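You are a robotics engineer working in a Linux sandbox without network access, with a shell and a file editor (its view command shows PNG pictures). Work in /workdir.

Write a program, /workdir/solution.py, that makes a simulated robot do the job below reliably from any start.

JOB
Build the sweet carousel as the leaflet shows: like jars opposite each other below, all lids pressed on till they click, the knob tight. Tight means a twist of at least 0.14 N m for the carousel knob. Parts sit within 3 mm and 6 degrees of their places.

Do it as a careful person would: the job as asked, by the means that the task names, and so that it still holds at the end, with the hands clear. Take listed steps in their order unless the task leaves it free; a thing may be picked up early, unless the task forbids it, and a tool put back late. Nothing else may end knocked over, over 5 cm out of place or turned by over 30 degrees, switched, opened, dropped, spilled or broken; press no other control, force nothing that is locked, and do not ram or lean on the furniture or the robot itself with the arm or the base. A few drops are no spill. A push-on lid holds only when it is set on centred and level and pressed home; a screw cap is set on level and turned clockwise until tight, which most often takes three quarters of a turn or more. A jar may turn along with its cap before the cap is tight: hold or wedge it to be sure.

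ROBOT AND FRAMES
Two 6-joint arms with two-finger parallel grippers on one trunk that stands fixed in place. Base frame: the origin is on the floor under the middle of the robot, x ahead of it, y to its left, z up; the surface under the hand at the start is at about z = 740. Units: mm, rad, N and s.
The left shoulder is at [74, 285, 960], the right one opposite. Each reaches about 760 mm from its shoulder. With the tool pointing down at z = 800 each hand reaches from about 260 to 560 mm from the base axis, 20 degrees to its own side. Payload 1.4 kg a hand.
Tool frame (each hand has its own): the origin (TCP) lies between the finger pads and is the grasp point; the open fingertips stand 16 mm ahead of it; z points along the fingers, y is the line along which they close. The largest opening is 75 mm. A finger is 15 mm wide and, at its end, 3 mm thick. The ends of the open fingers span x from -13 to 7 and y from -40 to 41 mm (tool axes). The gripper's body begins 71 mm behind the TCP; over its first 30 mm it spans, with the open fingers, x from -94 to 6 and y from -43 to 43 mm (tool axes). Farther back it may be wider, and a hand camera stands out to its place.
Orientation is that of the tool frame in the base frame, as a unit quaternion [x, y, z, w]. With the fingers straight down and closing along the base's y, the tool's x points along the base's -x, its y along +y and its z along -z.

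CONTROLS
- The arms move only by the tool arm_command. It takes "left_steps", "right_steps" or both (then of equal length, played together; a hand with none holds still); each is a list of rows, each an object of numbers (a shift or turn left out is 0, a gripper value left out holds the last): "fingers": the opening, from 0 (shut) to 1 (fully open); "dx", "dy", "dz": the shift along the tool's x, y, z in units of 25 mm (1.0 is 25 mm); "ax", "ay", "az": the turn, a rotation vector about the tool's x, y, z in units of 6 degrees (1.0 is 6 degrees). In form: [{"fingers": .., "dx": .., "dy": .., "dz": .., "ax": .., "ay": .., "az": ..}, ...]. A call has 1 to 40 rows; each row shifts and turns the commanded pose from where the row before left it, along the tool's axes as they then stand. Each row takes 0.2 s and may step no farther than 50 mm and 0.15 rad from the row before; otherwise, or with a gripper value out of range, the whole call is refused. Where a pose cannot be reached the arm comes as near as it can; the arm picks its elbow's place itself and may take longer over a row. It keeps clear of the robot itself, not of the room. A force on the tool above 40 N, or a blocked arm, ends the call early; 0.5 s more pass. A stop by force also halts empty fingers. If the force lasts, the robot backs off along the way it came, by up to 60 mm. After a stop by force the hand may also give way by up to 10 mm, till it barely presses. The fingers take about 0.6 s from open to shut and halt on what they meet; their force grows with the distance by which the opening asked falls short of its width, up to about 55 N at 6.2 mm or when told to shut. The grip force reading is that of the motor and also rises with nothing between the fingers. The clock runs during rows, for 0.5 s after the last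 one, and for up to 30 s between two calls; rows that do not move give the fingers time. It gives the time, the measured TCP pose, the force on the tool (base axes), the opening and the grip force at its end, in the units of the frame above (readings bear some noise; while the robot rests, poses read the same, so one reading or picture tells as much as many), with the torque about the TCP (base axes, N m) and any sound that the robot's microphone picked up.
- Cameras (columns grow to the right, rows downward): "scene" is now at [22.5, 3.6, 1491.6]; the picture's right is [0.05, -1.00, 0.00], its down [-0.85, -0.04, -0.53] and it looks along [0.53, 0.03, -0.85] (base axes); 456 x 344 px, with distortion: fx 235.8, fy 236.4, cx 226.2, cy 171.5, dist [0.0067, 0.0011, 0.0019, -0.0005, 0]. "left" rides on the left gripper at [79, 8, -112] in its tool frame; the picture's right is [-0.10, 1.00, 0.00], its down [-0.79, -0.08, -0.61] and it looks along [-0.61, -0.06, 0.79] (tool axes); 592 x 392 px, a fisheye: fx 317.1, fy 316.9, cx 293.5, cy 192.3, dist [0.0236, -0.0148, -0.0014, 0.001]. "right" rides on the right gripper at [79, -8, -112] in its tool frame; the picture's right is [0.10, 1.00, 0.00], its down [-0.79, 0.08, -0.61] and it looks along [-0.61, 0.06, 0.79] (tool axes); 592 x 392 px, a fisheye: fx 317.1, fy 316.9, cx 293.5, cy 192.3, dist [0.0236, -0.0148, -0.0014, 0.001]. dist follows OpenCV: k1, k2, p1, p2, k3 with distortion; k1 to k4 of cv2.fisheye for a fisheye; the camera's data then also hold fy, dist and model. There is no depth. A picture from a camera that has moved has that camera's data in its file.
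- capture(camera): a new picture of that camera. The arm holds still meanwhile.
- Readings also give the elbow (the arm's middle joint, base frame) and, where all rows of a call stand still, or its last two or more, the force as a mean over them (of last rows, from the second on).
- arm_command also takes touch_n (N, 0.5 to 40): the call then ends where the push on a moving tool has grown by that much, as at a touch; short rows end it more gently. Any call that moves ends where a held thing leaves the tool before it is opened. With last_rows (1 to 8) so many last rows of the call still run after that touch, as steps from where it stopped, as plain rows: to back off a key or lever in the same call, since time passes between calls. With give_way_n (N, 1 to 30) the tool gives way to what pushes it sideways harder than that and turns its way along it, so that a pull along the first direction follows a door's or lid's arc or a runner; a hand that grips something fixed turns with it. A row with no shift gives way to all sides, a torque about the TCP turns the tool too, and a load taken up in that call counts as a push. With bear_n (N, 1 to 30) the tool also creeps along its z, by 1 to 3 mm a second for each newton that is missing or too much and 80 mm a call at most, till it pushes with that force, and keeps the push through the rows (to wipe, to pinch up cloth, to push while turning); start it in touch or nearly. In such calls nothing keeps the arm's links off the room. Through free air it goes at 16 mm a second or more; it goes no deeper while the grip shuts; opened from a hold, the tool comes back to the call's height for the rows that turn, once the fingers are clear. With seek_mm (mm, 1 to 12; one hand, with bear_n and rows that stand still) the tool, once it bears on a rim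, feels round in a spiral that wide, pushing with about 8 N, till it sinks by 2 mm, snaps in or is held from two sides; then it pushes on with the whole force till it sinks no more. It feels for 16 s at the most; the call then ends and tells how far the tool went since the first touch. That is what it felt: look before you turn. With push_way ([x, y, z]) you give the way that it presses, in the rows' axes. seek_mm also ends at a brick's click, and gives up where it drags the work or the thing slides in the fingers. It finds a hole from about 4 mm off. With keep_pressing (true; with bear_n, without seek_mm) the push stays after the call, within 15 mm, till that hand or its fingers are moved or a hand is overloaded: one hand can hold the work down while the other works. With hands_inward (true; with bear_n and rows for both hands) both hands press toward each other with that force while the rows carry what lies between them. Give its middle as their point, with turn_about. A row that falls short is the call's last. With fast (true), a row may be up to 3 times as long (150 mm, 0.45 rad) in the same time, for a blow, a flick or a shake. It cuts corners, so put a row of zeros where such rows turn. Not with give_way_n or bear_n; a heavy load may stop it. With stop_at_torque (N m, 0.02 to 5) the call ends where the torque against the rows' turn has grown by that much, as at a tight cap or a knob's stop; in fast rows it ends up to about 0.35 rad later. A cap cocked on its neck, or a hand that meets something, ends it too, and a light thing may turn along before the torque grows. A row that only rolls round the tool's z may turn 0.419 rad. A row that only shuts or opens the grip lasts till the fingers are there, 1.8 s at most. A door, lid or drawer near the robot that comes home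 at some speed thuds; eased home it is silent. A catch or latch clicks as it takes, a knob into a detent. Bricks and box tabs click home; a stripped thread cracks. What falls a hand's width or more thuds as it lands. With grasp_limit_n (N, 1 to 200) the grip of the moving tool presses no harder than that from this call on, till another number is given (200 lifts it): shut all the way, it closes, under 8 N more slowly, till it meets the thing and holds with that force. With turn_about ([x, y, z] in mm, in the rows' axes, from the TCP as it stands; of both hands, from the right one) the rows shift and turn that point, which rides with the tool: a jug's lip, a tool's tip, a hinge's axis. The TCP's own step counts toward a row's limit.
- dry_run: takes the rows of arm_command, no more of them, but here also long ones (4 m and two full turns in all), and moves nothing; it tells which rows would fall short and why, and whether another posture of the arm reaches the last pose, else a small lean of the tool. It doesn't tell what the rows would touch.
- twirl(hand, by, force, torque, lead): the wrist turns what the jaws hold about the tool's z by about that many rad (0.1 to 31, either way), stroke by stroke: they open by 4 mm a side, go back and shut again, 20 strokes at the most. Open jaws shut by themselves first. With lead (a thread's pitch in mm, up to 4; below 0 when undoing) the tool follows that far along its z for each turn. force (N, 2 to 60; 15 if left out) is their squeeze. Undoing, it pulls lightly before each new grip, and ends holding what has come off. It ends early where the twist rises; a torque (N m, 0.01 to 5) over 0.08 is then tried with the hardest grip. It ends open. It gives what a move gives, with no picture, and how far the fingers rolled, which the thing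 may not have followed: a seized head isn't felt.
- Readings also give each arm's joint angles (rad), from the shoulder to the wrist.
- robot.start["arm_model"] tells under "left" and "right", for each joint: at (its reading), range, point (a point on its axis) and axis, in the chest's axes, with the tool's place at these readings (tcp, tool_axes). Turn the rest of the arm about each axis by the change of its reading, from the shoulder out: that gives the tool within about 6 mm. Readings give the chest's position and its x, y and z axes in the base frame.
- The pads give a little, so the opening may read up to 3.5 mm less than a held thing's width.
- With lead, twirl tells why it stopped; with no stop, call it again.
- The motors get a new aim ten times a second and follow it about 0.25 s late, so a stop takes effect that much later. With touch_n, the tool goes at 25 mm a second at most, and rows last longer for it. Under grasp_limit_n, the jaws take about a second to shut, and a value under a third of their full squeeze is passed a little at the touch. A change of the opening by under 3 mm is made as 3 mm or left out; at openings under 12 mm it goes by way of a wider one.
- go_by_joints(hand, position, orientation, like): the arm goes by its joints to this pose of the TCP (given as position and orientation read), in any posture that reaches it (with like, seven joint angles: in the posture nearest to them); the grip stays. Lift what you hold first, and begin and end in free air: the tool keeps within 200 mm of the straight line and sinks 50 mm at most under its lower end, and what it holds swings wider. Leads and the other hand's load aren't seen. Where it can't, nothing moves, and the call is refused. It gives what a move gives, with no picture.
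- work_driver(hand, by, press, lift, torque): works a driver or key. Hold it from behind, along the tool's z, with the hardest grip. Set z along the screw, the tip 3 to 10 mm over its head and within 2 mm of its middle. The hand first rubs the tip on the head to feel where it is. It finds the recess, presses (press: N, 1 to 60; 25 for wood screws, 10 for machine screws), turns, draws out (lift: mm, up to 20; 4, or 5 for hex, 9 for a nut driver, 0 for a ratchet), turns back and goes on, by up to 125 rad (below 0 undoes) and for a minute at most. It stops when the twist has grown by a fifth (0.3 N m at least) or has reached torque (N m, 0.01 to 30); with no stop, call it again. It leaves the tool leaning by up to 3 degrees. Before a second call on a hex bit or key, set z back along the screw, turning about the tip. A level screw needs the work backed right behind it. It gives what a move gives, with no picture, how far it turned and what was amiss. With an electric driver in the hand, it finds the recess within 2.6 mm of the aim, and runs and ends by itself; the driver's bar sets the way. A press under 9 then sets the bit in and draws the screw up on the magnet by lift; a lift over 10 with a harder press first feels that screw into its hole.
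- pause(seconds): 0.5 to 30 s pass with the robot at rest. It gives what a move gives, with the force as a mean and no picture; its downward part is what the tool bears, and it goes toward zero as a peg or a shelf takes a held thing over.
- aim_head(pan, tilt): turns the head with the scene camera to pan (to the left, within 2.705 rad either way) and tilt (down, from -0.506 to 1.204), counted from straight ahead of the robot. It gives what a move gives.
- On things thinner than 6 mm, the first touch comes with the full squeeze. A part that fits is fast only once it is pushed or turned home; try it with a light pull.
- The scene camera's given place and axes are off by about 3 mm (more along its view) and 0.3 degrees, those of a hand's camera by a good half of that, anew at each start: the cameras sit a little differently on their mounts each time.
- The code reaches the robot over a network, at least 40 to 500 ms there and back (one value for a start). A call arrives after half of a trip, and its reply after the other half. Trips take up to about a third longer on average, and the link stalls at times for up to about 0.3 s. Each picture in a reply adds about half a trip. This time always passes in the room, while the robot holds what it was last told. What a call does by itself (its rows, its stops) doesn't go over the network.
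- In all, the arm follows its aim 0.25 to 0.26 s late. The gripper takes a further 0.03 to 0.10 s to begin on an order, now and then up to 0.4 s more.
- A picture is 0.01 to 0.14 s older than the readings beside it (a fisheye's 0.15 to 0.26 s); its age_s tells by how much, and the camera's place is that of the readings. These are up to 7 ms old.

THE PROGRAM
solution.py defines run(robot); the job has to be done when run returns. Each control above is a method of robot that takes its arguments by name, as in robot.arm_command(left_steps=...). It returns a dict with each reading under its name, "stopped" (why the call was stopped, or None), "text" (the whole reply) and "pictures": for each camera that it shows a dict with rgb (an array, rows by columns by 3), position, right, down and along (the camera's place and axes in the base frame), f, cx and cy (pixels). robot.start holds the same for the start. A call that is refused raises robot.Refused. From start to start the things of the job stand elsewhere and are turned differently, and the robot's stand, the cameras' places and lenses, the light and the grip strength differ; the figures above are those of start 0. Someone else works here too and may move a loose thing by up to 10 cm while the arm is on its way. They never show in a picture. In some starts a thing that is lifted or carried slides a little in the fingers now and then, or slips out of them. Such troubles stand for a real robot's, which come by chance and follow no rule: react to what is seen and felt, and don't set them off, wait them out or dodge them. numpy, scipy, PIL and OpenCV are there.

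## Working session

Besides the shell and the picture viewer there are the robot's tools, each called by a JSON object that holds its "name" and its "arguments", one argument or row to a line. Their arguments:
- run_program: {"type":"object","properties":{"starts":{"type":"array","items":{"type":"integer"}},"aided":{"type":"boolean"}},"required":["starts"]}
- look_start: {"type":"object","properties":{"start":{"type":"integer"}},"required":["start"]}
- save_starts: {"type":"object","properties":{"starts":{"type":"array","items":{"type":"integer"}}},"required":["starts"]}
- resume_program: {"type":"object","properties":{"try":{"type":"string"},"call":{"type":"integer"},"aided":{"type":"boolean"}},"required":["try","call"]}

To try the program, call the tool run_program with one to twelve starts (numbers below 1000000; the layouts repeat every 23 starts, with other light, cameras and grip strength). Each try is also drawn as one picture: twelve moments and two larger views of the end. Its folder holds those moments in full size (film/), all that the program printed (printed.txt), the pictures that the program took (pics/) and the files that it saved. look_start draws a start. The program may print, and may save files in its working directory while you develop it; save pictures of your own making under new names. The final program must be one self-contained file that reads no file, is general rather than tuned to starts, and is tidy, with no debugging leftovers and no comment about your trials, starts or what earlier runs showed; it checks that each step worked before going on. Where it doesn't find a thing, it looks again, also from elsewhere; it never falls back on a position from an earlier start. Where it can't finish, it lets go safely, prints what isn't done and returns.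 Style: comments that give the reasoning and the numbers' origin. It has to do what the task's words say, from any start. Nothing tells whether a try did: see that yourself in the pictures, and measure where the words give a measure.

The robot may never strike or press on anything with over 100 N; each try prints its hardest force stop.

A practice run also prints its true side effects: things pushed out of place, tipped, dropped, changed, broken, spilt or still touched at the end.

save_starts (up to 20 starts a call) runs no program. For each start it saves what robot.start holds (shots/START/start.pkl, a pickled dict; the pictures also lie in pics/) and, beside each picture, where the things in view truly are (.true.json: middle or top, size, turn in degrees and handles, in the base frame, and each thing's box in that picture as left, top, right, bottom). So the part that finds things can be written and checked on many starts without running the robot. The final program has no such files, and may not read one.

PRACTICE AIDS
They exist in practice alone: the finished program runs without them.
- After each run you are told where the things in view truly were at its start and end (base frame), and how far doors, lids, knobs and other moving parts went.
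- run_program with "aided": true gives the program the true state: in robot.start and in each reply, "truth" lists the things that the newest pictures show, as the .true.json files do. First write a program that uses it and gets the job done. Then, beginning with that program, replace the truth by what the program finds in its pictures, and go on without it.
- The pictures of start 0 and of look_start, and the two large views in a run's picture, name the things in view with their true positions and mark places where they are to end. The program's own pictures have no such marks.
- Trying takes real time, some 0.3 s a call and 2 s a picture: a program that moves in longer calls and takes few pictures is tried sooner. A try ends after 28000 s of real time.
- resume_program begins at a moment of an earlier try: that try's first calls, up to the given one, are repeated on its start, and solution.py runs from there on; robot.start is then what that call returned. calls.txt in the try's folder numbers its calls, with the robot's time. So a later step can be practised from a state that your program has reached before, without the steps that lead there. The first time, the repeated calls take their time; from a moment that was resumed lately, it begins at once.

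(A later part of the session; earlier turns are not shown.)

```bash
cd /workdir && cat src/c_vision.py
```

```text
# ---------------------------------------------------------------- pictures

# No single picture of a part is trusted beyond the accuracy of the part's model.
MODEL_ACCURACY = play(.15, .15, .3, .2)


def camera_frame(picture):
    u, _, v = np.linalg.svd(np.array([picture["right"], picture["down"], picture["along"]], float).T)
    return frame(picture["position"], u @ v)


class Shot:
    """One picture with its lens. blocked marks the pixels that the camera's own gripper covers."""

    def __init__(self, picture, camera):
        self.camera = camera
        self.image = np.asarray(picture["rgb"], np.float32)
        self.focal = np.array([picture["f"], picture.get("fy", picture["f"])])
        self.centre = np.array([picture["cx"], picture["cy"]])
        self.lens = np.r_[picture.get("dist", ()), np.zeros(5)]
        self.fisheye = picture.get("model") == "fisheye"
        self.size = np.array(self.image.shape[1::-1])
        self.blocked = np.zeros(self.image.shape[:2], np.uint8)
        self.accuracy = MODEL_ACCURACY
        smooth = cv2.GaussianBlur(self.image, (0, 0), 1.3 if self.fisheye else .8)
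        self.slopes = [cv2.Sobel(smooth, cv2.CV_32F, 1 - i, i) / 8 for i in (0, 1)]

    def pixels(self, X):
        """Pixels of points given in the camera's frame (OpenCV's two lens models)."""
        k = self.lens
        if self.fisheye:
            r = np.hypot(X[..., 0], X[..., 1]) + 1e-9
            t = np.arctan2(r, X[..., 2])
            flat = X[..., :2] * (t * np.polyval([k[3], k[2], k[1], k[0], 1], t * t) / r)[..., None]
        else:
            x, y = (X[..., i] / np.maximum(X[..., 2], 1e-3) for i in (0, 1))
            r2 = x * x + y * y
            grow = np.polyval([k[4], k[1], k[0], 1], r2)
            flat = np.stack([x * grow + 2 * k[2] * x * y + k[3] * (r2 + 2 * x * x),
                             y * grow + 2 * k[3] * x * y + k[2] * (r2 + 2 * y * y)], -1)
        return flat * self.focal + self.centre

    def project(self, points):
        return self.pixels(apply(invert(self.camera.pose()), points))

    def overlooks(self, places):
        """Whether it looks down on these places by over 20 degrees. A flatter view confuses height with distance."""
        eye = self.camera.place()
        return eye[2] - TABLE > np.tan(20 * DEG) * apart(places, eye)

    def shows(self, uv, fingers_too=True):
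        inside = ((uv > 3) & (uv < self.size - 4)).all(-1)
        u, v = np.moveaxis(np.clip(uv, 0, self.size - 1).astype(int), -1, 0)
        return inside & (self.blocked[v, u] < (1 if fingers_too else 2))

    @staticmethod
    def sample(image, uv):
        flat = np.pad(uv.reshape(-1, 2), ((0, -(uv.size // 2) % 256), (0, 0))).astype(np.float32).reshape(-1, 256, 2)
        values = cv2.remap(image, flat, None, cv2.INTER_CUBIC, borderMode=cv2.BORDER_REPLICATE)
        return values.reshape(-1, 3)[:uv.size // 2].reshape(*uv.shape[:-1], 3)

    def trace(self, T, line):
        """For an outline at pose T: its pixels, their outward normals, the length of edge (px) that each stands for,
        and how each pixel moves (2x6) with the part's six errors."""
        to_camera = invert(self.camera.pose()) @ T
        X = apply(to_camera, line.points)
        uv = self.pixels(X)
        rate = np.stack([self.pixels(X + .1 * axis) - uv for axis in to_camera[:3, :3].T], -1) / .1
        tangent, outward = (np.einsum("nij,nj->ni", rate, v) for v in (line.along, line.outward))
        normal = unit(tangent[:, ::-1] * [1, -1])
        normal *= np.sign((normal * outward).sum(1))[:, None]
        rate = np.concatenate([rate, np.cross(line.points[:, None], rate)], -1)
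        return np.where(X[:, 2:] > 20, uv, -99), normal, np.linalg.norm(tangent, axis=1) * line.length, rate

    def edge_strength(self, uv, normal, mix):
        """From -1 to 1: how well the picture's slope at each pixel suits an edge with this normal."""
        across = -sum(self.sample(self.slopes[i], uv) * normal[..., i:i + 1] for i in (0, 1))
        # Slopes of 10 grey levels a pixel are clear edges; an edge of unknown sign counts for less.
        return np.where(mix.any(-1), np.tanh((across * mix).sum(-1) / 10), np.tanh(abs(across).mean(-1) / 10) - .3)

    def edge_offsets(self, uv, normal, mix, reach):
        """How far along its normal each edge point truly lies (px, to a tenth or so), and the contrast there."""
        steps = np.arange(-reach - 1, reach + 1.01, .5)
        across = uv[:, None] + steps[:, None] * normal[:, None]
        tangent = (normal[:, ::-1] * [1, -1])[:, None]
        profile = sum(self.sample(self.image, across + k * tangent) for k in (-1, 0, 1)) / 3
        fall = profile[:, :-4] + profile[:, 1:-3] - profile[:, 3:-1] - profile[:, 4:]
        fall = np.where(mix.any(1)[:, None], (fall * mix[:, None]).sum(2), abs(fall).mean(2))
        steps = steps[2:-2]
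        peak = (fall[:, 1:-1] >= fall[:, :-2]) & (fall[:, 1:-1] > fall[:, 2:])
        i = 1 + np.argmax(np.where(peak, fall[:, 1:-1], -1) * np.exp(-(steps[1:-1] / reach) ** 2), 1)
        rows = np.arange(len(i))
        a, b, c = (fall[rows, i + k] for k in (-1, 0, 1))
        return steps[i] + np.clip(.25 * (a - c) / np.minimum(a - 2 * b + c, -1e-3), -.5, .5), b * peak[rows, i - 1]


def hidden(eye, points, parts, balls):
    """Which points are hidden from the eye by these parts, these balls (x, y, z, radius) or the robot's plate."""
    distance = np.linalg.norm(points - eye, axis=1)[:, None]
    ways = (points - eye) / distance
    along = ways @ (balls[:, :3] - eye).T
    miss = ((balls[:, :3] - eye) ** 2).sum(1) - along ** 2
    covered = ((miss < balls[:, 3] ** 2) & (along > 0) & (along < distance)).any(1)
    crossing = eye + ways * (PLATE[2] - eye[2]) / (ways[:, 2:] + 1e-9)
    on_plate = (crossing[:, 0] < PLATE[0] + 6) & (abs(crossing[:, 1]) < PLATE[1] + 6)
    covered |= on_plate & (eye[2] > PLATE[2]) & (points[:, 2] < PLATE[2])
    for part, T, margin in parts:
        e, d = (eye - T[:3, 3]) @ T[:3, :3], ways @ T[:3, :3] + 1e-9
        radius, bottom, top = (np.array(part.kind.solids) + [margin, -margin, margin]).T
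        a, b = (d[:, :2] ** 2).sum(1)[:, None], (d[:, :2] @ e[:2])[:, None]
        root = b * b - a * (e[:2] @ e[:2] - radius ** 2)
        half = np.sqrt(np.maximum(root, 0))
        caps = np.sort([(bottom - e[2]) / d[:, 2:], (top - e[2]) / d[:, 2:]], 0)
        enter, leave = np.maximum((-b - half) / a, caps[0]), np.minimum((half - b) / a, caps[1])
        covered |= ((root > 0) & (enter < leave) & (leave > 0) & (enter < distance - 3)).any(1)
    return covered


# step: the part's six errors; share: the part of the visible outline that was found; length: of that outline (px).
Sighting = namedtuple("Sighting", "step information pull share length surprise")


def fit_outline(shot, T, line, cov, held=False):
    """Fits an outline, believed at pose T with covariance cov, to the picture. None if too little of it shows."""

    def solve(information, pull):
        return cov @ np.linalg.solve(np.eye(6) + information @ cov, pull)

    uv, normal, length, rate = shot.trace(T, line)
    shows = shot.shows(uv, not held)
    if shows.sum() < 10 or length[shows].sum() < 16:
        return None

    # First the outline is tried on a grid of poses, up to three standard deviations along each way in which its
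    # errors move it across itself. The grid is 1.5 px fine, or coarser if that would take over 4000 poses.
    some = np.flatnonzero(shows)[::1 + shows.sum() // 70]
    variances, ways = np.linalg.eigh(cov)
    root = ways * np.sqrt(np.maximum(variances, 0))
    _, sizes, modes = np.linalg.svd(np.einsum("ni,nij->nj", normal[some], rate[some]) @ root / np.sqrt(len(some)))
    grids = (np.floor(3 * sizes / fine) for fine in 1.5 * 1.2 ** np.arange(60))
    counts = next(n for n in grids if (2 * n + 1).prod() < 4000)
    tries = np.stack(np.meshgrid(*(np.arange(-n, n + 1) * 3 / (n + .5) for n in counts)), -1).reshape(-1, 6)
    odds = (tries ** 2).sum(1)
    steps = tries[odds < 13] @ modes @ root.T
    tried = uv[some] + np.einsum("nij,hj->hni", rate[some], steps)
    score = (shot.edge_strength(tried, normal[some], line.mix[some]) * shot.shows(tried, not held)).mean(1)
    step = steps[np.argmax(score - .012 * odds[odds < 13])]

    # Then each edge point looks for its edge, in ever narrower strips, and the pose follows by least squares.
    for reach in (6, 4, 3, 2, 2) if shot.fisheye else (3, 2, 2):
        uv, normal, length, rate = shot.trace(T @ nudge(step), line)
        shows = shot.shows(uv, not held)
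        if shows.sum() < 10:
            return None
        offset, contrast = shot.edge_offsets(uv[shows], normal[shows], line.mix[shows], reach)
        rows = np.einsum("ni,nij->nj", normal[shows], rate[shows])
        signed = line.mix[shows].any(1)
        # Points scatter by about 0.4 px, and those nearer than 3 px to each other share their noise.
        weight = (np.clip(contrast / 30, 0, 1) ** 2 * np.minimum(length[shows] / 3, 1) * np.where(signed, 1, .4)
                  / (1 + (offset / (reach / 3)) ** 2) ** 2 / .4 ** 2)
        # Blur and sharpening make a whole outline look up to 0.2 px too wide or narrow; that is averaged out.
        weights = np.diag(weight) - np.outer(weight, weight) / (weight.sum() + 1 / .2 ** 2)
        information, pull = rows.T @ weights @ rows, rows.T @ weights @ (offset + rows @ step)
        damping = np.linalg.inv(np.eye(6) + information * shot.accuracy ** 2)
        information, pull = damping @ information, damping @ pull
        step = solve(information, pull)
    counted = length[shows] * np.where(signed, 1, .3)
    found = (abs(offset) < 1) & (contrast > 10)
    surprise = step @ (pull - information @ step)
    return Sighting(step, information, pull, counted[found].sum() / counted.sum(), counted.sum(), surprise)


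def tinted(colours, tint):
    """Which of these colours (relative to the table top's) suit a kind's tint."""
    hue, saturation, value = cv2.cvtColor(np.float32(np.maximum(colours, 0))[None], cv2.COLOR_RGB2HSV)[0].T
    first, last, least, darkest, brightest = tint
    # Kinds without a colour of their own must be nearly grey.
    right = ((hue - first) % 360 <= last - first) & (saturation > least) if least else saturation < .33
    return right & (value > darkest) & (value < brightest)


def candidates(shot, kind, places, table_colour, toppled):
    """Poses at these places on the table in which the picture shows a kind's colour and outline, with their scores."""
    eye = shot.camera.place()
    out, up = (0, 1.8 * kind.grip[0]) if toppled else kind.patch
    uv = shot.project(places + out * ray(bearing(eye - places)) + up * UP)
    places = places[shot.shows(uv) & tinted(shot.sample(shot.image, uv) / table_colour, kind.tint)]
    if not len(places):
        return []
    # The parts are round, so one outline, turned toward the camera, does for all places. One that has fallen over
    # needs an outline for each way in which it may point.
    stances = [frame(R=turn(2, angle * DEG)) @ tipped(kind, kind.toppled[0] * DEG)
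               for angle in range(0, 360, 15)] if toppled else [np.eye(4)]
    turns = Rotation.from_rotvec(np.outer(bearing(eye - places), UP)).as_matrix()
    scores = np.zeros((len(places), len(stances)))
    for i, T in enumerate(stances):
        line = moved(outline(kind.edges, apply(invert(T), [np.median(apart(places, eye)), 0, eye[2] - TABLE])), T)
        some = np.flatnonzero(toppled | (line.edge < 3) & line.mix.any(1))
        some = some[::1 + len(some) // 40]
        if len(some) >= 6:
            uv, ahead, outside = (
                shot.project(places[:, None] + np.einsum("gij,nj->gni", turns, (line.points + by)[some]))
                for by in (0, .2 * line.along, .2 * line.outward))
            normal = unit((ahead - uv)[..., ::-1] * [1, -1])
            normal *= np.sign((normal * (outside - uv)).sum(-1))[..., None]
            scores[:, i] = (shot.edge_strength(uv, normal, line.mix[some]) * shot.shows(uv)).mean(1)
    best = []
    while len(best) < kind.count + 6 and scores.max() > .3:
        g, i = np.unravel_index(scores.argmax(), scores.shape)
        best.append((scores[g, i], places[g], frame(places[g], turns[g]) @ stances[i]))
        scores[apart(places, places[g]) < 1.5 * kind.radius + 5] = 0
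    return best


def prism(side_view, half_width):
    return np.array([(x, y, z) for x, z in side_view for y in (-half_width, half_width)], float)


# Two like easels stand behind the parts, one showing the leaflet and one its back. As measured in pictures: the corners
# at the fold, the board's top and the base's end; and the board and the pair of ribs as bodies.
EASEL = prism([(-110, 0), (39, 262), (79, 0)], 210)
EASEL_BODIES = prism([(-110, 0), (39, 262), (42, 260), (-107, 0)], 210), prism([(-110, 0), (5, 202), (68, 0)], 125)


def easel_marks():
    """For an easel's front and for its back: points on its rim, and points within, each with the way in which a
    picture gets lighter there."""
    fold, top, end = EASEL[::2] * [1, 0, 1]
    left, up = ray(np.pi / 2), unit(top - fold)

    def at(to, share, y):
        return fold + share * (to - fold) + y * left

    def rim(to):
        return ([(at(to, 1, y), unit(fold - to)) for y in across]
                + [(at(to, share, 210 * side), -side * left) for share in (.3, .5, .7, .9) for side in (1, -1)])

    across = range(-195, 196, 65)
    # The leaflet has three rows of four drawings, each about 50 mm wide, with white paper between them.
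    drawings = [(at(top, row, y + 25 * side), side * left)
                for row in (.135, .4, .7) for y in range(-150, 151, 100) for side in (1, -1)]
    # The back is plain card, in deep shade at the fold between the ribs.
    shade = [(at(to, .12, y), unit(to - fold)) for to in (top, end) for y in (-80, 0, 80)]
    return (rim(top) + [(at(top, 0, y), up) for y in across], drawings), (rim(top) + rim(end), shade)


def find_easels(shots, middle):
    """The poses of the two easels near this place. The first picture, the head's, proposes some; all of them decide,
    since from above, in dim light, the card hardly stands out from the table."""
    lights = [np.log(cv2.GaussianBlur(shot.image[..., 1], (0, 0), .7 + .7 * shot.fisheye) + 10) for shot in shots]

    def scores(marks, places, angle, band, views=None):
        """How much lighter the pictures are band mm to one side of the marks than to the other: up to 1 a view."""
        total, (points, ways) = 0, np.swapaxes(marks, 0, 1) @ turn(2, angle).T
        for shot, light in zip(shots[:views], lights):
            a, b = (np.float32(shot.project(places[:, None] + points + by * ways)) for by in (band, -band))
            rise = cv2.remap(light, a, None, cv2.INTER_LINEAR) - cv2.remap(light, b, None, cv2.INTER_LINEAR)
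            total += (np.tanh(rise / .3) * shot.shows(a) * shot.shows(b)).mean(1)
        return total

    def refined(rim, inner, place, angle):
        # The last touch is left to the head's picture, of which it is known best from where it was taken.
        for step, band, views in ((6, 9, None), (3, 6, None), (1.5, 4, 1)):
            near, angles = grid(place, 3.5 * step, step), angle + np.arange(-3, 4) * step / 3 * DEG
            found = np.array([scores(rim, near, angle, band, views) for angle in angles])
            i, k = np.unravel_index(found.argmax(), found.shape)
            place, angle = near[k], angles[i]
        return -sum(scores(rim + inner, place[None], angle, band)[0] for band in (6, 15)), frame(place, turn(2, angle))

    def best(rim, inner, places, angles):
        found, options = np.array([scores(rim + inner, places, angle, 15, 1) for angle in angles]), []
        for _ in range(10):
            i, k = np.unravel_index(found.argmax(), found.shape)
            options.append(refined(rim, inner, places[k], angles[i]))
            found[max(i - 1, 0):i + 2, apart(places, places[k]) < 25] = -1
        return cheapest(options)[1]

    # The leaflet roughly faces the head. The other easel, which is harder to make out, stands in a row with it.
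    (front, back), places = easel_marks(), grid(middle, 700, 15)
    places = places[shots[0].shows(shots[0].project(places))]
    leaflet = best(*front, places, bearing(middle) + np.arange(-45, 46, 5) * DEG)
    behind, beside, _ = abs(apply(invert(leaflet), places)).T
    facing = bearing(leaflet[:3, 0]) + np.pi
    return leaflet, best(*back, places[(behind < 250) & (beside > 420)], facing + np.arange(-25, 26, 5) * DEG)


def grid(middle, radius, step):
    """Places on the table within a circle."""
    steps = np.arange(-radius, radius, step)
    places = np.stack(np.meshgrid(steps + middle[0], steps + middle[1], [TABLE]), -1).reshape(-1, 3)
    return places[apart(places, middle) < radius]
```

```bash
cd /workdir && cat src/e_world.py
```

```text
# ---------------------------------------------------------------- the table, its parts and the cameras

# Parts that can't be mistaken come first, so that they rule out look-alikes: a lid for a washer, a label for the knob.
SEARCH_ORDER = ("large tier", "small tier", "foot", "blue lid", "grape jar", "lemon jar", "mint jar", "white lid",
                "washer", "knob", "sleeve")


class World:
    def __init__(self, robot):
        self.robot, self.belief = robot, Belief()
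        self.arms = {hand: Arm(robot, self.belief, hand) for hand in SIDE}
        self.head = Node(self.belief, None, camera_frame(robot.start["pictures"]["scene"]), np.zeros(6))
        self.scene = Node(self.belief, self.head, np.eye(4), play(3, 5, .3, .3))
        self.parts = []
        self.area = np.zeros((1, 3))        # the sides of the parts' first hull, under which there surely is table
        self.ghosts = []                    # finds (kind, camera, pose) that another view did not bear out
        self.upset = False                  # whether anything has happened that may have toppled a part
        self.easels = []                    # their poses
        self.easel_planes = []              # for each of their bodies, the planes that bound it
        eye = self.head.pose()
        # The head starts out turned to the work.
        self.middle = eye[:3, 3] + eye[:3, 2] * (TABLE - eye[2, 3]) / eye[2, 2]

    def named(self, name):
        return [part for part in self.parts if part.name == name]

    def add(self, name):
        self.parts.append(Part(self.belief, name))
        return self.parts[-1]

    def shoot(self, camera):
        picture = self.robot.capture(camera=camera)["pictures"][camera]
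        if camera == "scene":
            self.head.local = camera_frame(picture)
            return Shot(picture, self.scene)
        arm = self.arms[camera]
        # A picture is older than the place that comes with it, so it is of use only if the arm has stopped rocking.
        for _ in range(3):
            if np.linalg.norm(rotvec((invert(arm.read_pose @ arm.mount) @ camera_frame(picture))[:3, :3])) > .3 * DEG:
                arm.read(self.robot.pause(seconds=.5))
                picture = self.robot.capture(camera=camera)["pictures"][camera]
        # The picture's data give the tool's axes to more digits than the readings do.
        tool_axes = (camera_frame(picture) @ invert(arm.mount))[:3, :3]
        arm.set_joints(inverse(camera, frame(arm.read_pose[:3, 3], tool_axes)))
        shot = Shot(picture, arm.camera)
        finger = np.array([(7, 0, 16), (7, 3, 16), (-9, 0, 16), (7, 23, -55), (7, 23, -70), (7, 0, -70), (-68, 0, -62)])
        shapes = [(1, (finger + [0, arm.opening / 2, 0]) * [1, side, 1]) for side in (1, -1)]
        shapes += [(2, [(7, y, z) for y in (-55, 0, 55) for z in (-60, -130)] + [(-68, y, -60) for y in (-40, 40)])]
        for mark, corners in shapes:
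            hull = cv2.convexHull(shot.pixels(apply(invert(arm.camera.local), corners)).astype(np.int32))
            cv2.fillConvexPoly(shot.blocked, hull, mark)
        shot.blocked = cv2.dilate(shot.blocked, np.ones((11, 11), np.uint8))
        return shot

    def loose(self, part):
        """Whether it stands on the table with nothing on it, or only a lid that has clicked."""
        return part.parent is None and not any(other.parent is part and not other.clicked for other in self.parts)

    def on_table(self):
        return [part for part in self.parts if self.loose(part) and not part.lost]

    def seen(self, part):
        return part.sighting is not None and part.sighting.share > 0

    def missed(self, part):
        """Whether the newest picture should have shown the part, but did not."""
        return part.sighting is not None and part.sighting.share == 0

    def lose(self, part):
        """The part isn't where it was believed to be; it will be looked for on the table."""
        for other in self.parts:
            if other.parent is part and not other.clicked:
                self.lose(other)
        part.reset(None, frame([*part.place()[:2], TABLE]), play(10))
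        self.ghosts += [part.origin] if part.origin else []
        part.lost, part.fitted, part.seat, part.origin = True, False, None, None

    def outside(self, places):
        """About how far these places lie outside the area in which the parts were first found."""
        return (places[:, :2] @ self.area[:, :2].T + self.area[:, 2]).max(1)

    def note_easels(self, shots):
        self.easels = find_easels(shots, self.middle)
        self.easel_planes = [ConvexHull(apply(T, body)).equations for T in self.easels for body in EASEL_BODIES]

    def easel_room(self, blobs):
        """How far each blob is from the easels. Their place is known only to 6 mm, so an overlap of up to that much
        counts as a tight squeeze, and does not bar a narrow gap."""
        room = np.full(len(blobs), 1e3)
        for planes in self.easel_planes:
            extent = blobs[:, 3:] @ [np.hypot(planes[:, 0], planes[:, 1]), abs(planes[:, 2]), np.ones(len(planes))]
            room = np.minimum(room, (blobs[:, :3] @ planes[:, :3].T + planes[:, 3] - extent).max(1))
        return room + np.interp(room, (-6, 5), (8, 0))

    def behind_easels(self, eye, places):
        """Which of these places are hidden by an easel, so that all that shows there is a drawing on the leaflet."""
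        behind = np.zeros(len(places), bool)
        for corners in (apply(T, EASEL) for T in self.easels):
            planes = ConvexHull(np.vstack([corners, eye + 9 * (corners - eye)])).equations
            behind |= ((places + 10 * UP) @ planes[:, :3].T + planes[:, 3]).max(1) < -4
        return behind

    def arms_in(self, shot):
        """Balls for the arms that may hide things in this picture."""
        return np.vstack([np.vstack(arm.balls(arm.pose(), arm.opening)) + [0, 0, 0, 4]
                          for arm in self.arms.values() if arm.camera is not shot.camera])

    def outlines(self, shot, parts, edges=None):
        """The unhidden outline of each of these parts, or of other edges of theirs."""
        eye = shot.camera.pose()[:3, 3]
        poses = {part: part.pose() for part in self.parts if not part.lost}
        balls, lines = self.arms_in(shot), {}
        for part in parts:
            T = poses[part]
            line = outline(edges or part.kind.edges, apply(invert(T), eye))
            if part.parent:
                # Off the table, a white part may show against the still whiter leaflet.
                line.mix[(line.mix > 0).all(1)] = 0
            # Others are grown by a millimetre, as an edge right beside theirs is spoilt; the part itself is shrunk.
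            near = [(other, pose, -1.5 if other is part else 1) for other, pose in poses.items()
                    if np.linalg.norm(np.cross(pose[:3, 3] - eye, unit(T[:3, 3] - eye))) < 330]
            clear = ~hidden(eye, apply(T, line.points), near, balls)
            lines[part] = Outline(*(column[clear] for column in line))
        return lines

    def look(self, camera):
        """Takes a picture and lets every part that shows in it correct the belief."""
        shot = self.shoot(camera)
        tipping = shot.camera.motion()[3:5]
        if np.trace(tipping @ self.belief.cov @ tipping.T) > DEG ** 2:
            # While the camera's own pose is vague, one wrong edge would mislead. A first pass trusts each part little.
            shot.accuracy = 12 * MODEL_ACCURACY
            self.match_all(shot)
            shot.accuracy = MODEL_ACCURACY
        self.match_all(shot)
        for part in self.on_table():
            # A miss counts where at least 30 px of outline should have shown.
            doubted = self.missed(part) and part.sighting.length > 30 and shot.overlooks(part.place())
            part.credit = min(3, part.credit + self.seen(part) - doubted)
            part.origin = part.origin if part.credit < 2 else None
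            if doubted and part.credit <= 0:
                self.lose(part)
        for a, b in itertools.combinations(self.on_table(), 2):
            # Two parts can't be in one spot, so one of them has been matched to the other's edges.
            if not a.lost and not b.lost and apart(a.middle(), b.middle()) < max(a.kind.radius, b.kind.radius):
                self.lose(min(a, b, key=lambda part: (part.credit, self.seen(part) and part.sighting.share)))
        self.search(shot)
        for part in self.parts:
            if part.lies() and len(part.kind.solids) > 1 and self.seen(part) and camera != "scene":
                self.tell_ends(shot, part)
        return shot

    def tell_ends(self, shot, part):
        """A lying part fits nearly as well end for end: of a jar, only the faint glass tells where the neck is."""
        ways = [part.local, end_for_end(part.kind, part.local)]
        for i, sign in enumerate((1, -1)):
            part.local = ways[i]
            doubt = np.diag(first_doubt(part.kind, ways[i]) ** 2)
            seen = fit_outline(shot, ways[i], self.outlines(shot, [part])[part], doubt)
            ways[i] = part.local = ways[i] @ nudge(seen.step) if seen and i else ways[i]
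            line = self.outlines(shot, [part], part.kind.glass)[part]
            uv, normal, length, _ = shot.trace(ways[i], line)
            shows = shot.shows(uv)
            if shows.any():
                part.way_round += sign * length[shows] @ shot.edge_strength(uv[shows], normal[shows], line.mix[shows])
        part.local = ways[0]
        if part.way_round < 0:
            part.reset(None, ways[1], first_doubt(part.kind, ways[1]) / 2)
            part.way_round *= -1

    def match_all(self, shot):
        for part in self.parts:
            part.sighting = None
        to_camera = invert(shot.camera.pose())
        ahead = [part for part in self.parts if not part.lost and apply(to_camera, part.place())[2] > -60]
        # What a tier carries can't be looked for till it is known how the tier is turned.
        for tier in [part for part in ahead if part.spin_unknown()]:
            self.match_anew(shot, tier)
        lines = self.outlines(shot, [part for part in ahead if part.sighting is None
                                     and not any(host.spin_unknown() for host in part.chain())])

        def clearness(part):
            uv, _, length, _ = shot.trace(part.pose(), lines[part])
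            return (length * shot.shows(uv) * lines[part].mix.any(1)).sum() / (1 + len(part.kind.pockets))

        # The clearest go first: each match narrows the search for the next.
        for part in sorted((part for part in lines if len(lines[part].points) >= 10), key=clearness, reverse=True):
            self.match(shot, part, lines[part])

    def doubts(self, part):
        """Ever wider covariances for how a part may have moved unnoticed."""
        if isinstance(part.parent, Arm):
            # A held part can shift and swivel between the pads, but only within their plane.
            modes = adjoint(invert(part.local) @ frame([0, 0, 8]))[:, [0, 2, 4]] * [2.5, 2.5, 4 * DEG]
            return [size * modes @ modes.T for size in (0, 1, 9)]
        return [np.diag(part.table_play(across) ** 2) for across in ((0, 7) if self.loose(part) else (0,))]

    def match(self, shot, part, line):
        """Fits a part's outline where it is believed to be, and if that suits badly, as if it had been moved."""
        mapping, doubts, best = part.motion_against(shot.camera), self.doubts(part), None
        for i, doubt in enumerate(doubts):
            seen = fit_outline(shot, part.pose(), line, mapping @ self.belief.cov @ mapping.T + doubt,
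                               held=part.parent is shot.camera.parent)
            if seen is None:
                break
            part.sighting = seen._replace(share=0)
            # A part that has moved must match better to be believed. The surprise is a chi-square of few degrees.
            least = max(.8, best[0].share + .25) if best else .62 if i or part.lies() else .45
            if seen.share > least and seen.surprise < (25 if i + 1 == len(doubts) else 14):
                best = seen, doubt
            # On the table, under 50 px of outline would soon find some other edge to match.
            if best and best[0].share > .75 or part.parent is None and seen.length < 50:
                break
        if best:
            part.sighting = best[0]
            self.belief.cov[part.states, part.states] += best[1]
            self.belief.learn(mapping, part.sighting.information, part.sighting.pull)

    def match_anew(self, shot, part):
        """Matches a part of which it isn't known how it is turned: a tier first by its rim alone."""
        line = self.outlines(shot, [part])[part]
        if part.kind.pockets:
            self.match(shot, part, Outline(*(column[line.edge < 3] for column in line)))
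            if self.missed(part) or not self.find_spin(shot, part):
                return
            line = self.outlines(shot, [part])[part]
        self.match(shot, part, line)

    def find_spin(self, shot, tier):
        """Fits a tier's pockets and what stands in them at turns 12 degrees apart, to half a pocket's spacing either
        way. True if one turn suits clearly better than the others."""
        mapping = tier.motion_against(shot.camera)
        family = [part for part in self.parts if tier in part.chain()]
        half, tries = np.pi / len(tier.kind.pockets), []
        for angle in np.linspace(-half, half, int(half / (6 * DEG)) + 1):
            cov = mapping @ self.belief.cov @ mapping.T
            cov[5], cov[:, 5] = 0, 0
            cov[5, 5] = (2.5 * DEG) ** 2
            with tier.turned(angle):
                pieces = []
                for part, line in self.outlines(shot, family).items():
                    line = moved(line, invert(tier.pose()) @ part.pose())
                    pieces.append([column[(line.edge > 2) | (part is not tier)] for column in line])
                seen = fit_outline(shot, tier.pose(), Outline(*map(np.concatenate, zip(*pieces))), cov)
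            # Short outlines match by chance, so 30 px are counted against each.
            tries.append((seen.share * seen.length / (seen.length + 30), angle + seen.step[5]) if seen else (0, angle))
        share, angle = max(tries)
        clear = share > np.median([share for share, _ in tries]) + .15
        if clear:
            tier.spin_by(angle, 2)
        return clear

    def jostle(self, part, spun=4):
        """After a touch, this part and those that bear it may sit anywhere within their play."""
        *seated, base = part.chain()
        for part in seated:
            part.settle(play(0, spun=spun * bool(part.kind.pockets)))
        self.belief.loosen(base, play(.5))

    def centred(self, part, seat):
        """A held part has gone into its seat, so it stands within a millimetre of the seat's middle."""
        self.belief.loosen(part, play(2))
        self.belief.learn(part.motion_against(seat.host)[:2], np.eye(2), apply(invert(part.pose()), seat.place())[:2])

    def table_colour(self, shot, middle):
        """The median colour of the table top around a place; the parts cover too little of it to matter."""
        uv = shot.project(grid(middle, 180, 12))
        uv = uv[shot.shows(uv)]
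        if len(uv) > 30:
            colour = np.median(shot.sample(shot.image, uv), 0)
            # White can be no brighter than 255, and must still stand out from a table in glare.
            return colour * min(1, 140 / colour.max())

    def search(self, shot):
        """Looks in this picture for parts that were never found, or that are not where they were."""
        for name in SEARCH_ORDER:
            strays = [part for part in self.named(name) if self.loose(part) and (part.lost or self.missed(part))]
            unknown = KINDS[name].count - len(self.named(name))
            if not strays and not unknown:
                continue
            # Someone else moves a thing by 100 mm at the most; a lost one may be anywhere among the others.
            anywhere = unknown or any(part.lost for part in strays)
            middle = self.middle if anywhere else np.r_[np.mean([part.place()[:2] for part in strays], 0), TABLE]
            places = grid(middle, 750 if anywhere else 125 + max(apart(part.place(), middle) for part in strays), 3)
            reach = np.min([apart(places, shoulder(hand)) for hand in SIDE], 0)
            likely = (reach < 800) & (reach > 120) & (self.outside(places) < (999 if unknown else 130))
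            likely &= shot.overlooks(places) & ~self.behind_easels(shot.camera.place(), places)
            colour = self.table_colour(shot, middle)
            if colour is None or not likely.any():
                continue
            found = self.discover(shot, KINDS[name], places[likely], colour, strays)
            # What falls over comes to rest within a few hands' widths.
            likely &= np.any([apart(places, part.place()) < 280 for part in strays], 0)
            if self.upset and KINDS[name].toppled and likely.any():
                found += self.discover(shot, KINDS[name], places[likely], colour, strays, toppled=True)
            if self.upset and name in UPTURNED and likely.any():
                found += self.discover(shot, UPTURNED[name], places[likely], colour, strays)
            taken = []
            for _, kind, T in sorted(found, key=lambda entry: -entry[0]):
                place = T[:3, 3]
                if any(apart(place, at) < 45 and abs(T[2, 2] - up) > .5 for at, up in taken) or any(
                        kind is other and camera is shot.camera and abs(T - pose)[:3, 2:].dot([20, 1]).max() < 15
                        for other, camera, pose in self.ghosts):
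                    continue
                nearest = min(strays, key=lambda part: apart(part.place(), place), default=None)
                if nearest and (apart(nearest.place(), place) < 125 or not unknown and nearest.lost):
                    strays.remove(nearest)
                elif unknown:
                    nearest, unknown = self.add(name), unknown - 1
                else:
                    continue
                taken.append((place, T[2, 2]))
                nearest.reset(None, T, 2 * first_doubt(kind, T))
                nearest.kind, nearest.origin = kind, (kind, shot.camera, T)
                nearest.lost, nearest.credit, nearest.way_round = False, 1, 0.0
                self.match_anew(shot, nearest)

    def discover(self, shot, kind, places, colour, strays, toppled=False):
        """Poses in which the picture shows a part of this kind that no known part accounts for: (score, kind, pose)."""
        eye, balls = shot.camera.place(), self.arms_in(shot)
        known = [(part, part.pose(), 1) for part in self.parts if not part.lost and part not in strays]
        found = []
        for score, place, T in candidates(shot, kind, places, colour, toppled):
            patch = apply(T, [kind.patch[0] * (not toppled), 0, kind.patch[1]])
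            if hidden(eye, eye + (1 if toppled else 2) * (patch - eye)[None], known, balls)[0] or any(
                    pose[2, 3] < TABLE + 20 and apart(pose[:3, 3], place) < part.kind.radius + kind.radius - 6
                    for part, pose, _ in known):
                continue
            # A thing on the table has table around it, which a lamp's glare makes up to 2.6 times as bright.
            uv = shot.project(place + (kind.radius + 16 + 20 * toppled) * ray(np.arange(24) * 15 * DEG))
            ring = shot.sample(shot.image, uv) / colour
            around, plain = (tinted(ring, (0, 360, 0, .5, most)).mean() for most in (2.6, 1.6))
            line = outline(kind.edges, apply(invert(T), eye))
            used = (toppled | (line.edge < 3)) & ~hidden(eye, apply(T, line.points), known, balls)
            doubt = first_doubt(kind, T) * [1, 1, 1, 1, 1, 0] + (not toppled) * play(0, .5)
            seen = fit_outline(shot, T, Outline(*(column[used] for column in line)), np.diag(doubt ** 2))
            if seen and seen.share > .6 and around > .4:
                # A lying part has more ways to fit by chance, which is counted against it.
                found.append((score + seen.share + (around + plain) / 4 - .1 * toppled, kind,
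                              T @ nudge(seen.step * (toppled | (np.arange(6) < 2)))))
        return found


def first_doubt(kind, T):
    """How far off a part may be from the pose in which the search has come upon it."""
    if tilt(T) > 45 * DEG:
        return np.array([kind.toppled[1] / 10, 3, 3, 6 * DEG, kind.toppled[1] / 2 * DEG, 0])
    return play(3, spun=20 * bool(kind.pockets))
```

```bash
cd /workdir && cat src/g_hands.py
```

```text
# ---------------------------------------------------------------- looking about, taking and setting down

class Hands:
    """The basic skills. One arm works at a time while the other waits at its own side."""

    def __init__(self, robot):
        self.robot, self.world = robot, World(robot)
        self.arms = list(self.world.arms.values())

    def planner(self, arm, *until):
        return Planner(self.world, arm, *until)

    # -- moving about

    def rest_pose(self, arm):
        """Folded and swung outward, where the arm hides nothing from the head."""
        side, ahead = -SIDE[arm.hand], bearing(self.world.middle)
        angle = side * (1.15 + max(side * ahead, 0))
        return frame(shoulder(arm.hand) + 240 * ray(angle) + 45 * UP, attitude(angle, 0))

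    def park(self, arm):
        if arm.short_of(self.rest_pose(arm)) > 40:
            arm.follow(self.planner(arm).route(self.rest_pose(arm), arm.opening))

    def travel(self, arm, goal, opening=None):
        for other in self.arms:
            if other is not arm:
                self.park(other)
        for tolerance in (8, 8, 12):
            arm.follow(self.planner(arm).route(goal, max(arm.opening, opening or 0)), opening)
            if arm.short_of(goal) < tolerance:
                return
        raise Trouble(f"the {arm.hand} arm doesn't get where it is sent")

    def unfold(self):
        """Before anything is known, each hand draws back above the spindle's height, and only then swings aside."""
        for arm in self.arms:
            start, rest = arm.pose(), self.rest_pose(arm)
            angle = bearing(start[:3, 3] - shoulder(arm.hand))
            back = frame(shoulder(arm.hand) + 240 * ray(angle) + 45 * UP, start[:3, :3])
            arm.follow(arm.swing([start, back, rest], 35))

    def withdraw(self, arm, *touched):
        """Draws the open fingers back and up, clear of what they were at."""
        start, planner = arm.pose(), self.planner(arm)
        ways = [up * UP - back * ray(heading_of(start))
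                for back, up in ((45, 45), (20, 50), (60, 20), (0, 50), (50, 0))]
        strains = [planner.strain([shifted(start, u * way) for u in (.5, 1)], arm.opening, touched=touched)
                   for way in ways]
        arm.move(shifted(start, ways[np.argmin(strains + .3 * np.arange(len(ways)))]), step=20)

    # -- finding

    def peek(self, arm, place, distance=300, slope=45 * DEG, aside=0.0):
        """Looks at a place with a hand's camera, from about this far and this steeply, if the arm can."""
        planner, own = self.planner(arm), bearing(place - shoulder(arm.hand))
        options, offs, mores = [], np.arange(-60, 61, 20) * DEG, np.array([0, -12, 12, -24]) * DEG
        for off, more, further in itertools.product(offs, mores, (0, 50, 100)):
            # The middle of the free view lies 22 degrees ahead of the tool's z.
            R = attitude(own + aside + off, max(68 * DEG - slope - more, 0))
            sight = np.cos(slope + more) * ray(own + aside + off) - np.sin(slope + more) * UP
            eye = place - (distance + further) * sight
            options.append((abs(off) + 2 * abs(more) + further / 150, frame(eye - R @ arm.mount[:3, 3], R)))
        poses = (T for _, T in sorted(options, key=lambda option: option[0])
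                 if T[2, 3] > CLUTTER_TOP + 40 and arm.room_in_joints(T) > .1 and planner.room(T, FULL_OPENING) > 35)
        for T in itertools.islice(poses, 3):
            with suppress(Trouble):
                self.travel(arm, T, FULL_OPENING)
                return self.world.look(arm.hand)

    def nearest_arms(self, place):
        return sorted(self.arms, key=lambda arm: apart(place, shoulder(arm.hand)))

    def peek_at(self, part, aside):
        return self.peek(self.nearest_arms(part.place())[0], part.place(), 260, 55 * DEG, aside)

    def views(self):
        """Looks at the table from one side after another, pausing after each."""
        world = self.world
        yield world.look("scene")
        for aside, part in itertools.product((0, .7), world.parts):
            if part.lost:
                yield self.peek_at(part, aside)
        for arm in self.arms:
            self.park(arm)
        yield world.look("scene")
        for arm in self.arms:
            own = bearing(world.middle - shoulder(arm.hand))
            for off, radius in ((0, 600), (.6, 550), (1.2, 400), (0, 330), (-.6, 500)):
                place = shoulder(arm.hand) + radius * ray(own - SIDE[arm.hand] * off)
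                yield self.peek(arm, np.r_[place[:2], TABLE], 330, 55 * DEG)
            self.park(arm)
        pan, down = self.robot.start["head pan, tilt"]
        for aside in (.6, -.6):
            self.robot.aim_head(pan=pan + aside, tilt=down)
            world.look("scene")
            yield self.robot.aim_head(pan=pan, tilt=down)

    def absent(self, names):
        """Those of these kinds of which a part is missing, or has shown in just one picture."""
        return [name for name in names if KINDS[name].count > sum(
            not part.lost and not part.origin for part in self.world.named(name))]

    def find(self, names):
        """Looks about till all parts of these kinds are known."""
        world, views = self.world, self.views()
        while self.absent(names):
            if next(views, self) is self:
                world.ghosts.clear()
                world.upset = True
                raise Trouble("can't find the " + ", ".join(self.absent(names)))
            # A find that no closer look bears out would keep the real part from being looked for.
            for part in [part for part in world.parts if part.name in names]:
                for aside in (0, .7):
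                    if part.origin:
                        self.peek_at(part, aside)
                if part.origin:
                    world.lose(part)

    def survey(self):
        """Finds the parts. Seeing them through its own camera from two sides also calibrates each arm."""
        world = self.world
        self.unfold()
        overview = world.shoot("scene")
        world.note_easels(overview)
        world.look("scene")
        for arm in self.arms:
            places = sorted((part.place() for part in world.parts), key=lambda place: apart(place, shoulder(arm.hand)))
            self.peek(arm, np.mean(places[:8] or [world.middle], 0), 330, 60 * DEG, .3)
            self.peek(arm, world.middle + 40 * UP, 330, 38 * DEG)
        # By now it is known better from where that picture was taken.
        world.note_easels(overview)
        try:
            self.find(KINDS)
        except Trouble as trouble:
            print(f"Starting although it {trouble}.")
        places = np.vstack([grid(world.middle, 60, 30), *(part.place() for part in world.on_table())])
        world.area = ConvexHull(places[:, :2]).equations

    def look_afresh(self):
        """Finds the loose parts anew, in case one is mistaken for another. The arms still avoid where they were."""
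        for arm in self.arms:
            self.park(arm)
        self.world.upset = True
        for part in self.world.on_table():
            self.world.lose(part)
        self.find(KINDS)

    # -- taking

    def reach(self, arm, part, grasp):
        """Brings the open fingers round a part; grasp() gives the tool's pose for where the part is believed to be.
        False if it turns out to stand elsewhere, so that a new plan is needed."""
        world, kind, planner, planned = self.world, part.kind, self.planner(arm), part.place()
        T = grasp()
        # In a narrow place the fingers open less, sharing the room between their inner and outer sides.
        opening = open_width(kind, max((11, 9, 7, 5), key=lambda spare: min(
            spare, planner.room(T, open_width(kind, spare), touched=(part, "table")) + 2)))
        # The first look is from above all the clutter, since things may have been moved meanwhile.
        rise = max(CLUTTER_TOP + 15 - TABLE - kind.grip[1] * (not part.lies()), hover_height(kind) + 20)
        back = rise * T[:3, 2] * [1, 1, 0] / T[2, 2] - 15 * ray(heading_of(T))
        views = [shifted(T, rise * UP + share * back) for share in (1, .6, .3, 0)]
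        views = [T for T in views if not part.seat and arm.room_in_joints(T) > .05 and planner.room(T, opening) > 15]
        for view in views[:1] + [None]:
            self.travel(arm, hovering(kind, grasp()) if view is None else view, opening)
            world.look(arm.hand)
            if not world.seen(part) and part.seat:
                self.confirm(arm, part)
                self.travel(arm, hovering(kind, grasp()), opening)
            elif world.missed(part) or view is None and self.spread(part, arm) > 2:
                world.lose(part)
            world.upset |= part.lost
            if (part.lost or part.kind is not kind or apart(part.place(), planned) > 12
                    or self.planner(arm).room(grasp(), opening, touched=(part, "table")) < 1):
                return False
        allowance = np.zeros(3)
        for _ in range(5):
            arm.move(shifted(grasp(), allowance), free=False)
            miss = (grasp() - arm.pose())[:3, 3]
            if np.linalg.norm(miss) < 4.5 and arm.lowest(arm.pose(), opening) < part.place()[2] + kind.height - 3:
                return True
            # Far out, the joints' friction alone makes the hand miss by some millimetres, partly alike each time.
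            # A hand that is too high goes on down, which leaves the friction on the side where it was.
            high = miss[2] < -np.hypot(*miss[:2])
            allowance += (.9 if high else .6) * miss
            if np.linalg.norm(allowance) > 20 or np.hypot(*miss[:2]) > 12:
                break
            if not high:
                arm.move(hovering(kind, grasp()))
        self.back_off(arm, part, f"the hand stopped short of the {part.name}")

    def back_off(self, arm, part, why):
        arm.grip(open_width(part.kind, 7))
        self.withdraw(arm, part)
        self.world.belief.loosen(part, play(2, 2, 2) if part.seat else part.table_play(8))
        raise Trouble(why)

    def pinch(self, arm, part, force):
        arm.grip(0, grasp_limit_n=force)
        # The pads give by up to 3.5 mm.
        if not -5 < arm.opening - 2 * part.kind.grip[0] < 2.5:
            self.back_off(arm, part, f"the fingers closed to {arm.opening:.0f} mm on the {part.name}")

    def take(self, arm, part, grasp, force=35):
        """Picks a part up, unless it turns out to stand elsewhere. 35 N hold all but a tier with a wide margin."""
        if not self.reach(arm, part, grasp):
            return False
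        self.pinch(arm, part, force)
        # The fingers bring the part to their middle and square it to their faces.
        T, tool = part.pose(), arm.pose()
        across = tool[:3, 1] @ T[:3, :3]
        skew = np.cross(across, UP)
        held = T @ nudge(np.r_[0, 0, 0, skew * across[2]])
        held[:3, 3] -= tool[:3, 1] * (tool[:3, 1] @ (apply(held, [0, 0, part.kind.grip[1] + 4]) - tool[:3, 3]))
        kept = np.eye(6)
        kept[:3, :3] -= np.outer(across, across)
        kept[3:, 3:] -= np.outer(skew, skew)
        part.hang(arm, held, kept, play(.3, .3, .5))
        arm.held = part
        self.lift(arm)
        return True

    def lift(self, arm):
        """From a seat a part must come straight up. From the table it leaves up and back, or, if it lies partly
        under the robot's plate, toward where it gains room."""
        part, start, planner = arm.held, arm.pose(), self.planner(arm)

        def room(way):
            mid, end = (planner.room(shifted(start, u * way), arm.opening, cargo=(part, part.local)) for u in (.5, 1))
            return min(mid + 5, end, 5) if arm.room_in_joints(shifted(start, way)) > 0 else -99

        rise = hover_height(part.kind) * UP
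        asides = [-15 * ray(heading_of(start))]
        asides += [far * ray(angle * DEG) for far in (30, 60) for angle in range(0, 360, 45)]
        way = rise if part.seat else max((rise + 15 * UP + aside for aside in asides), key=room)
        arm.move(shifted(start, way), step=15, free=not part.seat)

    def still_holds(self, arm):
        arm.grip(0)
        return arm.opening > 10

    # -- setting down

    def spread(self, part, host):
        """How well a part's place is known across its host's axis: the standard deviation in the worse direction."""
        mapping = part.motion_against(host)[:2]
        return np.sqrt(np.linalg.eigvalsh(mapping @ self.world.belief.cov @ mapping.T).max())

    def inspect(self, arm, seat, spread):
        """Looks at the held part over its seat. The hand's camera judges distance poorly, so the head helps out."""
        world, part = self.world, arm.held
        hosts = seat.host.chain() if seat.host else []
        stack = [other for other in world.parts if hosts and hosts[-1] in other.chain()]
        part_seen, stack_seen = False, not hosts
        for camera in (arm.hand, "scene"):
            world.look(camera)
            part_seen, stack_seen = part_seen or world.seen(part), stack_seen or any(map(world.seen, stack))
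            if seat.tier() and world.missed(seat.host):
                world.jostle(seat.host, spun=15)
            elif part_seen and stack_seen and (not hosts or self.spread(part, seat.host) < spread):
                return
        if not stack_seen:
            world.belief.loosen(hosts[-1], play(35))
            raise Trouble("the carousel isn't where it was")
        # On the table, a part can also be set down by feel.
        world.upset |= not part_seen
        if hosts and not part_seen:
            raise Trouble(f"the {part.name} doesn't show in the hand")

    def lower(self, arm, seat):
        """Brings the held part over a seat and lowers it in as far as the hand can go."""
        part, top = arm.held, max(seat.catches, default=0)

        def plan():
            strain, heading, slide = self.planner(arm).setting(part, part.local, seat)
            if strain == np.inf:
                raise Trouble(f"the {part.name} can't be set down as it is held")
            return heading, slide

        def at(height, aside=0):
            return tool_for(resting(part.kind, part.local, seat.tip), seat.place() + height * UP + aside, heading)

        heading, slide = plan()
        self.travel(arm, at(top + 30))
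        self.inspect(arm, seat, 3)
        heading, slide = plan()
        arm.move(at(top + 7))
        if seat.catches:
            self.inspect(arm, seat, .6)
            # The joints' friction swallows small corrections, so each is made with a fresh run-up.
            for _ in range(3):
                if apart(part.place(), seat.place()) > .8:
                    arm.move(at(top + 28))
                    arm.move(at(top + 7))
        try:
            for catch in seat.catches:
                # The soft arm presses with about 2 N if the part catches. Circling then lets it find the way in,
                # mostly nearer and farther, which the hand's camera judges worst.
                arm.move(at(catch - 9), free=False)
                for farther in (-2, -5.5, 2, 5.5, None):
                    if (part.place() - seat.place())[2] < catch - min(5, .62 * catch):
                        break
                    if farther is None:
                        raise Trouble(f"the {part.name} catches on its way down")
                    arm.follow([at(catch - 2, farther * ray(heading) + 3 * np.sin(np.pi * u) ** .5 * ray(4 * np.pi * u))
                                for u in np.arange(1, 13) / 12.01], free=False, push=1.5)
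                self.world.centred(part, seat)
            if min(seat.catches, default=9) > slide + 8:
                arm.move(at(slide - 3), free=False)
        except Trouble:
            if self.still_holds(arm):
                arm.move(at(top + 30), free=False)
            raise

    def let_go(self, arm, seat):
        """Opens the fingers and draws them away. Till a picture shows it, the part is only roughly in its seat."""
        part = arm.held
        if seat.host:
            self.world.jostle(seat.host)
        part.seat, arm.held = seat, None
        part.settle(play(1.2, 2.2, 2.5, 10 * bool(part.kind.pockets)) * (seat.play > 0))
        arm.grip(open_width(part.kind, 7))
        self.withdraw(arm, part, seat.host or "table")
        if not seat.host:
            part.seat, part.credit = None, 1
        if abs(seat.tip) > 40 * DEG:
            self.world.upset = True
            self.world.lose(part)

    def confirm(self, arm, part):
        """Looks whether a part on the carousel sits in its seat, from other sides too before it says no."""
        if part.clicked:
            # A lid that has clicked is one piece with its jar, which is what may be out of place.
            part.fitted, part = True, part.parent
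        world, seat, ever_seen = self.world, part.seat, False
        middle = seat.place() + part.kind.height / 2 * UP
        for view in ("here", .5, "scene", -.5):
            if view in ("here", "scene"):
                world.look(arm.hand if view == "here" else view)
            else:
                self.peek(arm, middle, 220, 35 * DEG, view)
            ever_seen |= world.seen(part)
            # The job allows 3 mm and 6 degrees; a loaded tier leans by up to 4 degrees on the spindle.
            off = part.local[:3, 3] - seat.spot
            part.fitted = (world.seen(part) and np.hypot(*off[:2]) < 2.4 and abs(off[2]) < 2.2
                           and tilt(part.local) < (5.5 if part.kind.pockets else 4) * DEG)
            if part.fitted:
                part.settle(play(0, spun=10 if part.spin_unknown() else 2))
                return
            if not world.seen(part):
                world.jostle(part, spun=15)
                world.belief.loosen(part, play(3, 4, 5))
        if not ever_seen:
            self.world.lose(part)
        raise Trouble(f"the {part.name} doesn't sit in its place")

    def free_spot(self, arm, part, hold, tip=0.0, taker=None, lean=None, shunned=()):
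        """A seat on the table, clear of the shunned blobs, where the arm can set a part down, and the taker, if any,
        can get it with this lean when its turn comes. None if there is none."""
        arms = [arm, taker or arm]
        now, later = self.planner(arm), self.planner(arms[1], part.name)
        places = grid(self.world.middle, 700, 25)
        # A part that is laid down may roll, so it keeps away from the table's edge.
        lays = abs(tip) > 40 * DEG
        places = places[self.world.outside(places) <= -40 * lays]
        columns = np.array([blob(place, part.kind.radius + 40 * abs(np.sin(tip)), 100) for place in places])
        room = gaps(columns, np.vstack([now.but((part, "table")), later.but((part, "table")), *shunned])).min(1)
        room = np.minimum(room, self.world.easel_room(columns))
        # An arm is most at ease about 450 mm from its shoulder.
        unease = np.max([abs(apart(places, shoulder(a.hand)) - 450) for a in arms], 0) - 4 * np.minimum(room, 45)
        options = [(np.inf, None)]
        # It is laid across the arm's plane: the wrist then has the range to stand it up from either end.
        for aside in np.array([90, -90] if lays else [0] if taker else [0, 80, -80]) * DEG:
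            headings = bearing(places - shoulder(arm.hand)) + aside
            reachable = (i for i in np.argsort(unease) if room[i] > 12 and arm.room_in_joints(
                tool_for(resting(part.kind, hold, tip), places[i] + 30 * UP, headings[i])) > .1)
            for i in itertools.islice(reachable, 0, 60, 2):
                seat = Seat(None, places[i], (), play(1 + 15 * abs(np.sin(tip)), spun=2), tip, aside)
                strain = now.setting(part, hold, seat)[0] + 10 / room[i] + aside ** 2
                strain += lays * apart(places[i], shoulder(arm.hand)) / 100
                options.append((strain + (later.pick(part, lean, places[i])[0] if taker else 0), seat))
        return cheapest(options)[1]

    def empty_hands(self):
        """After a mishap: puts what is still held on the table, upright if the hold allows, and notes what has
        slipped away."""
        for arm in self.arms:
            part = arm.held
            if part and self.still_holds(arm):
                seats = (self.free_spot(arm, part, part.local, tip * DEG) for tip in (0, 12, -12, 25, -25, 90, -90))
                seat = next(filter(None, seats), None)
                if seat is None:
                    raise Trouble(f"there is no free spot for the {part.name}")
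                self.lower(arm, seat)
                self.let_go(arm, seat)
            elif part:
                self.world.lose(part)
                arm.held, self.world.upset = None, True
```

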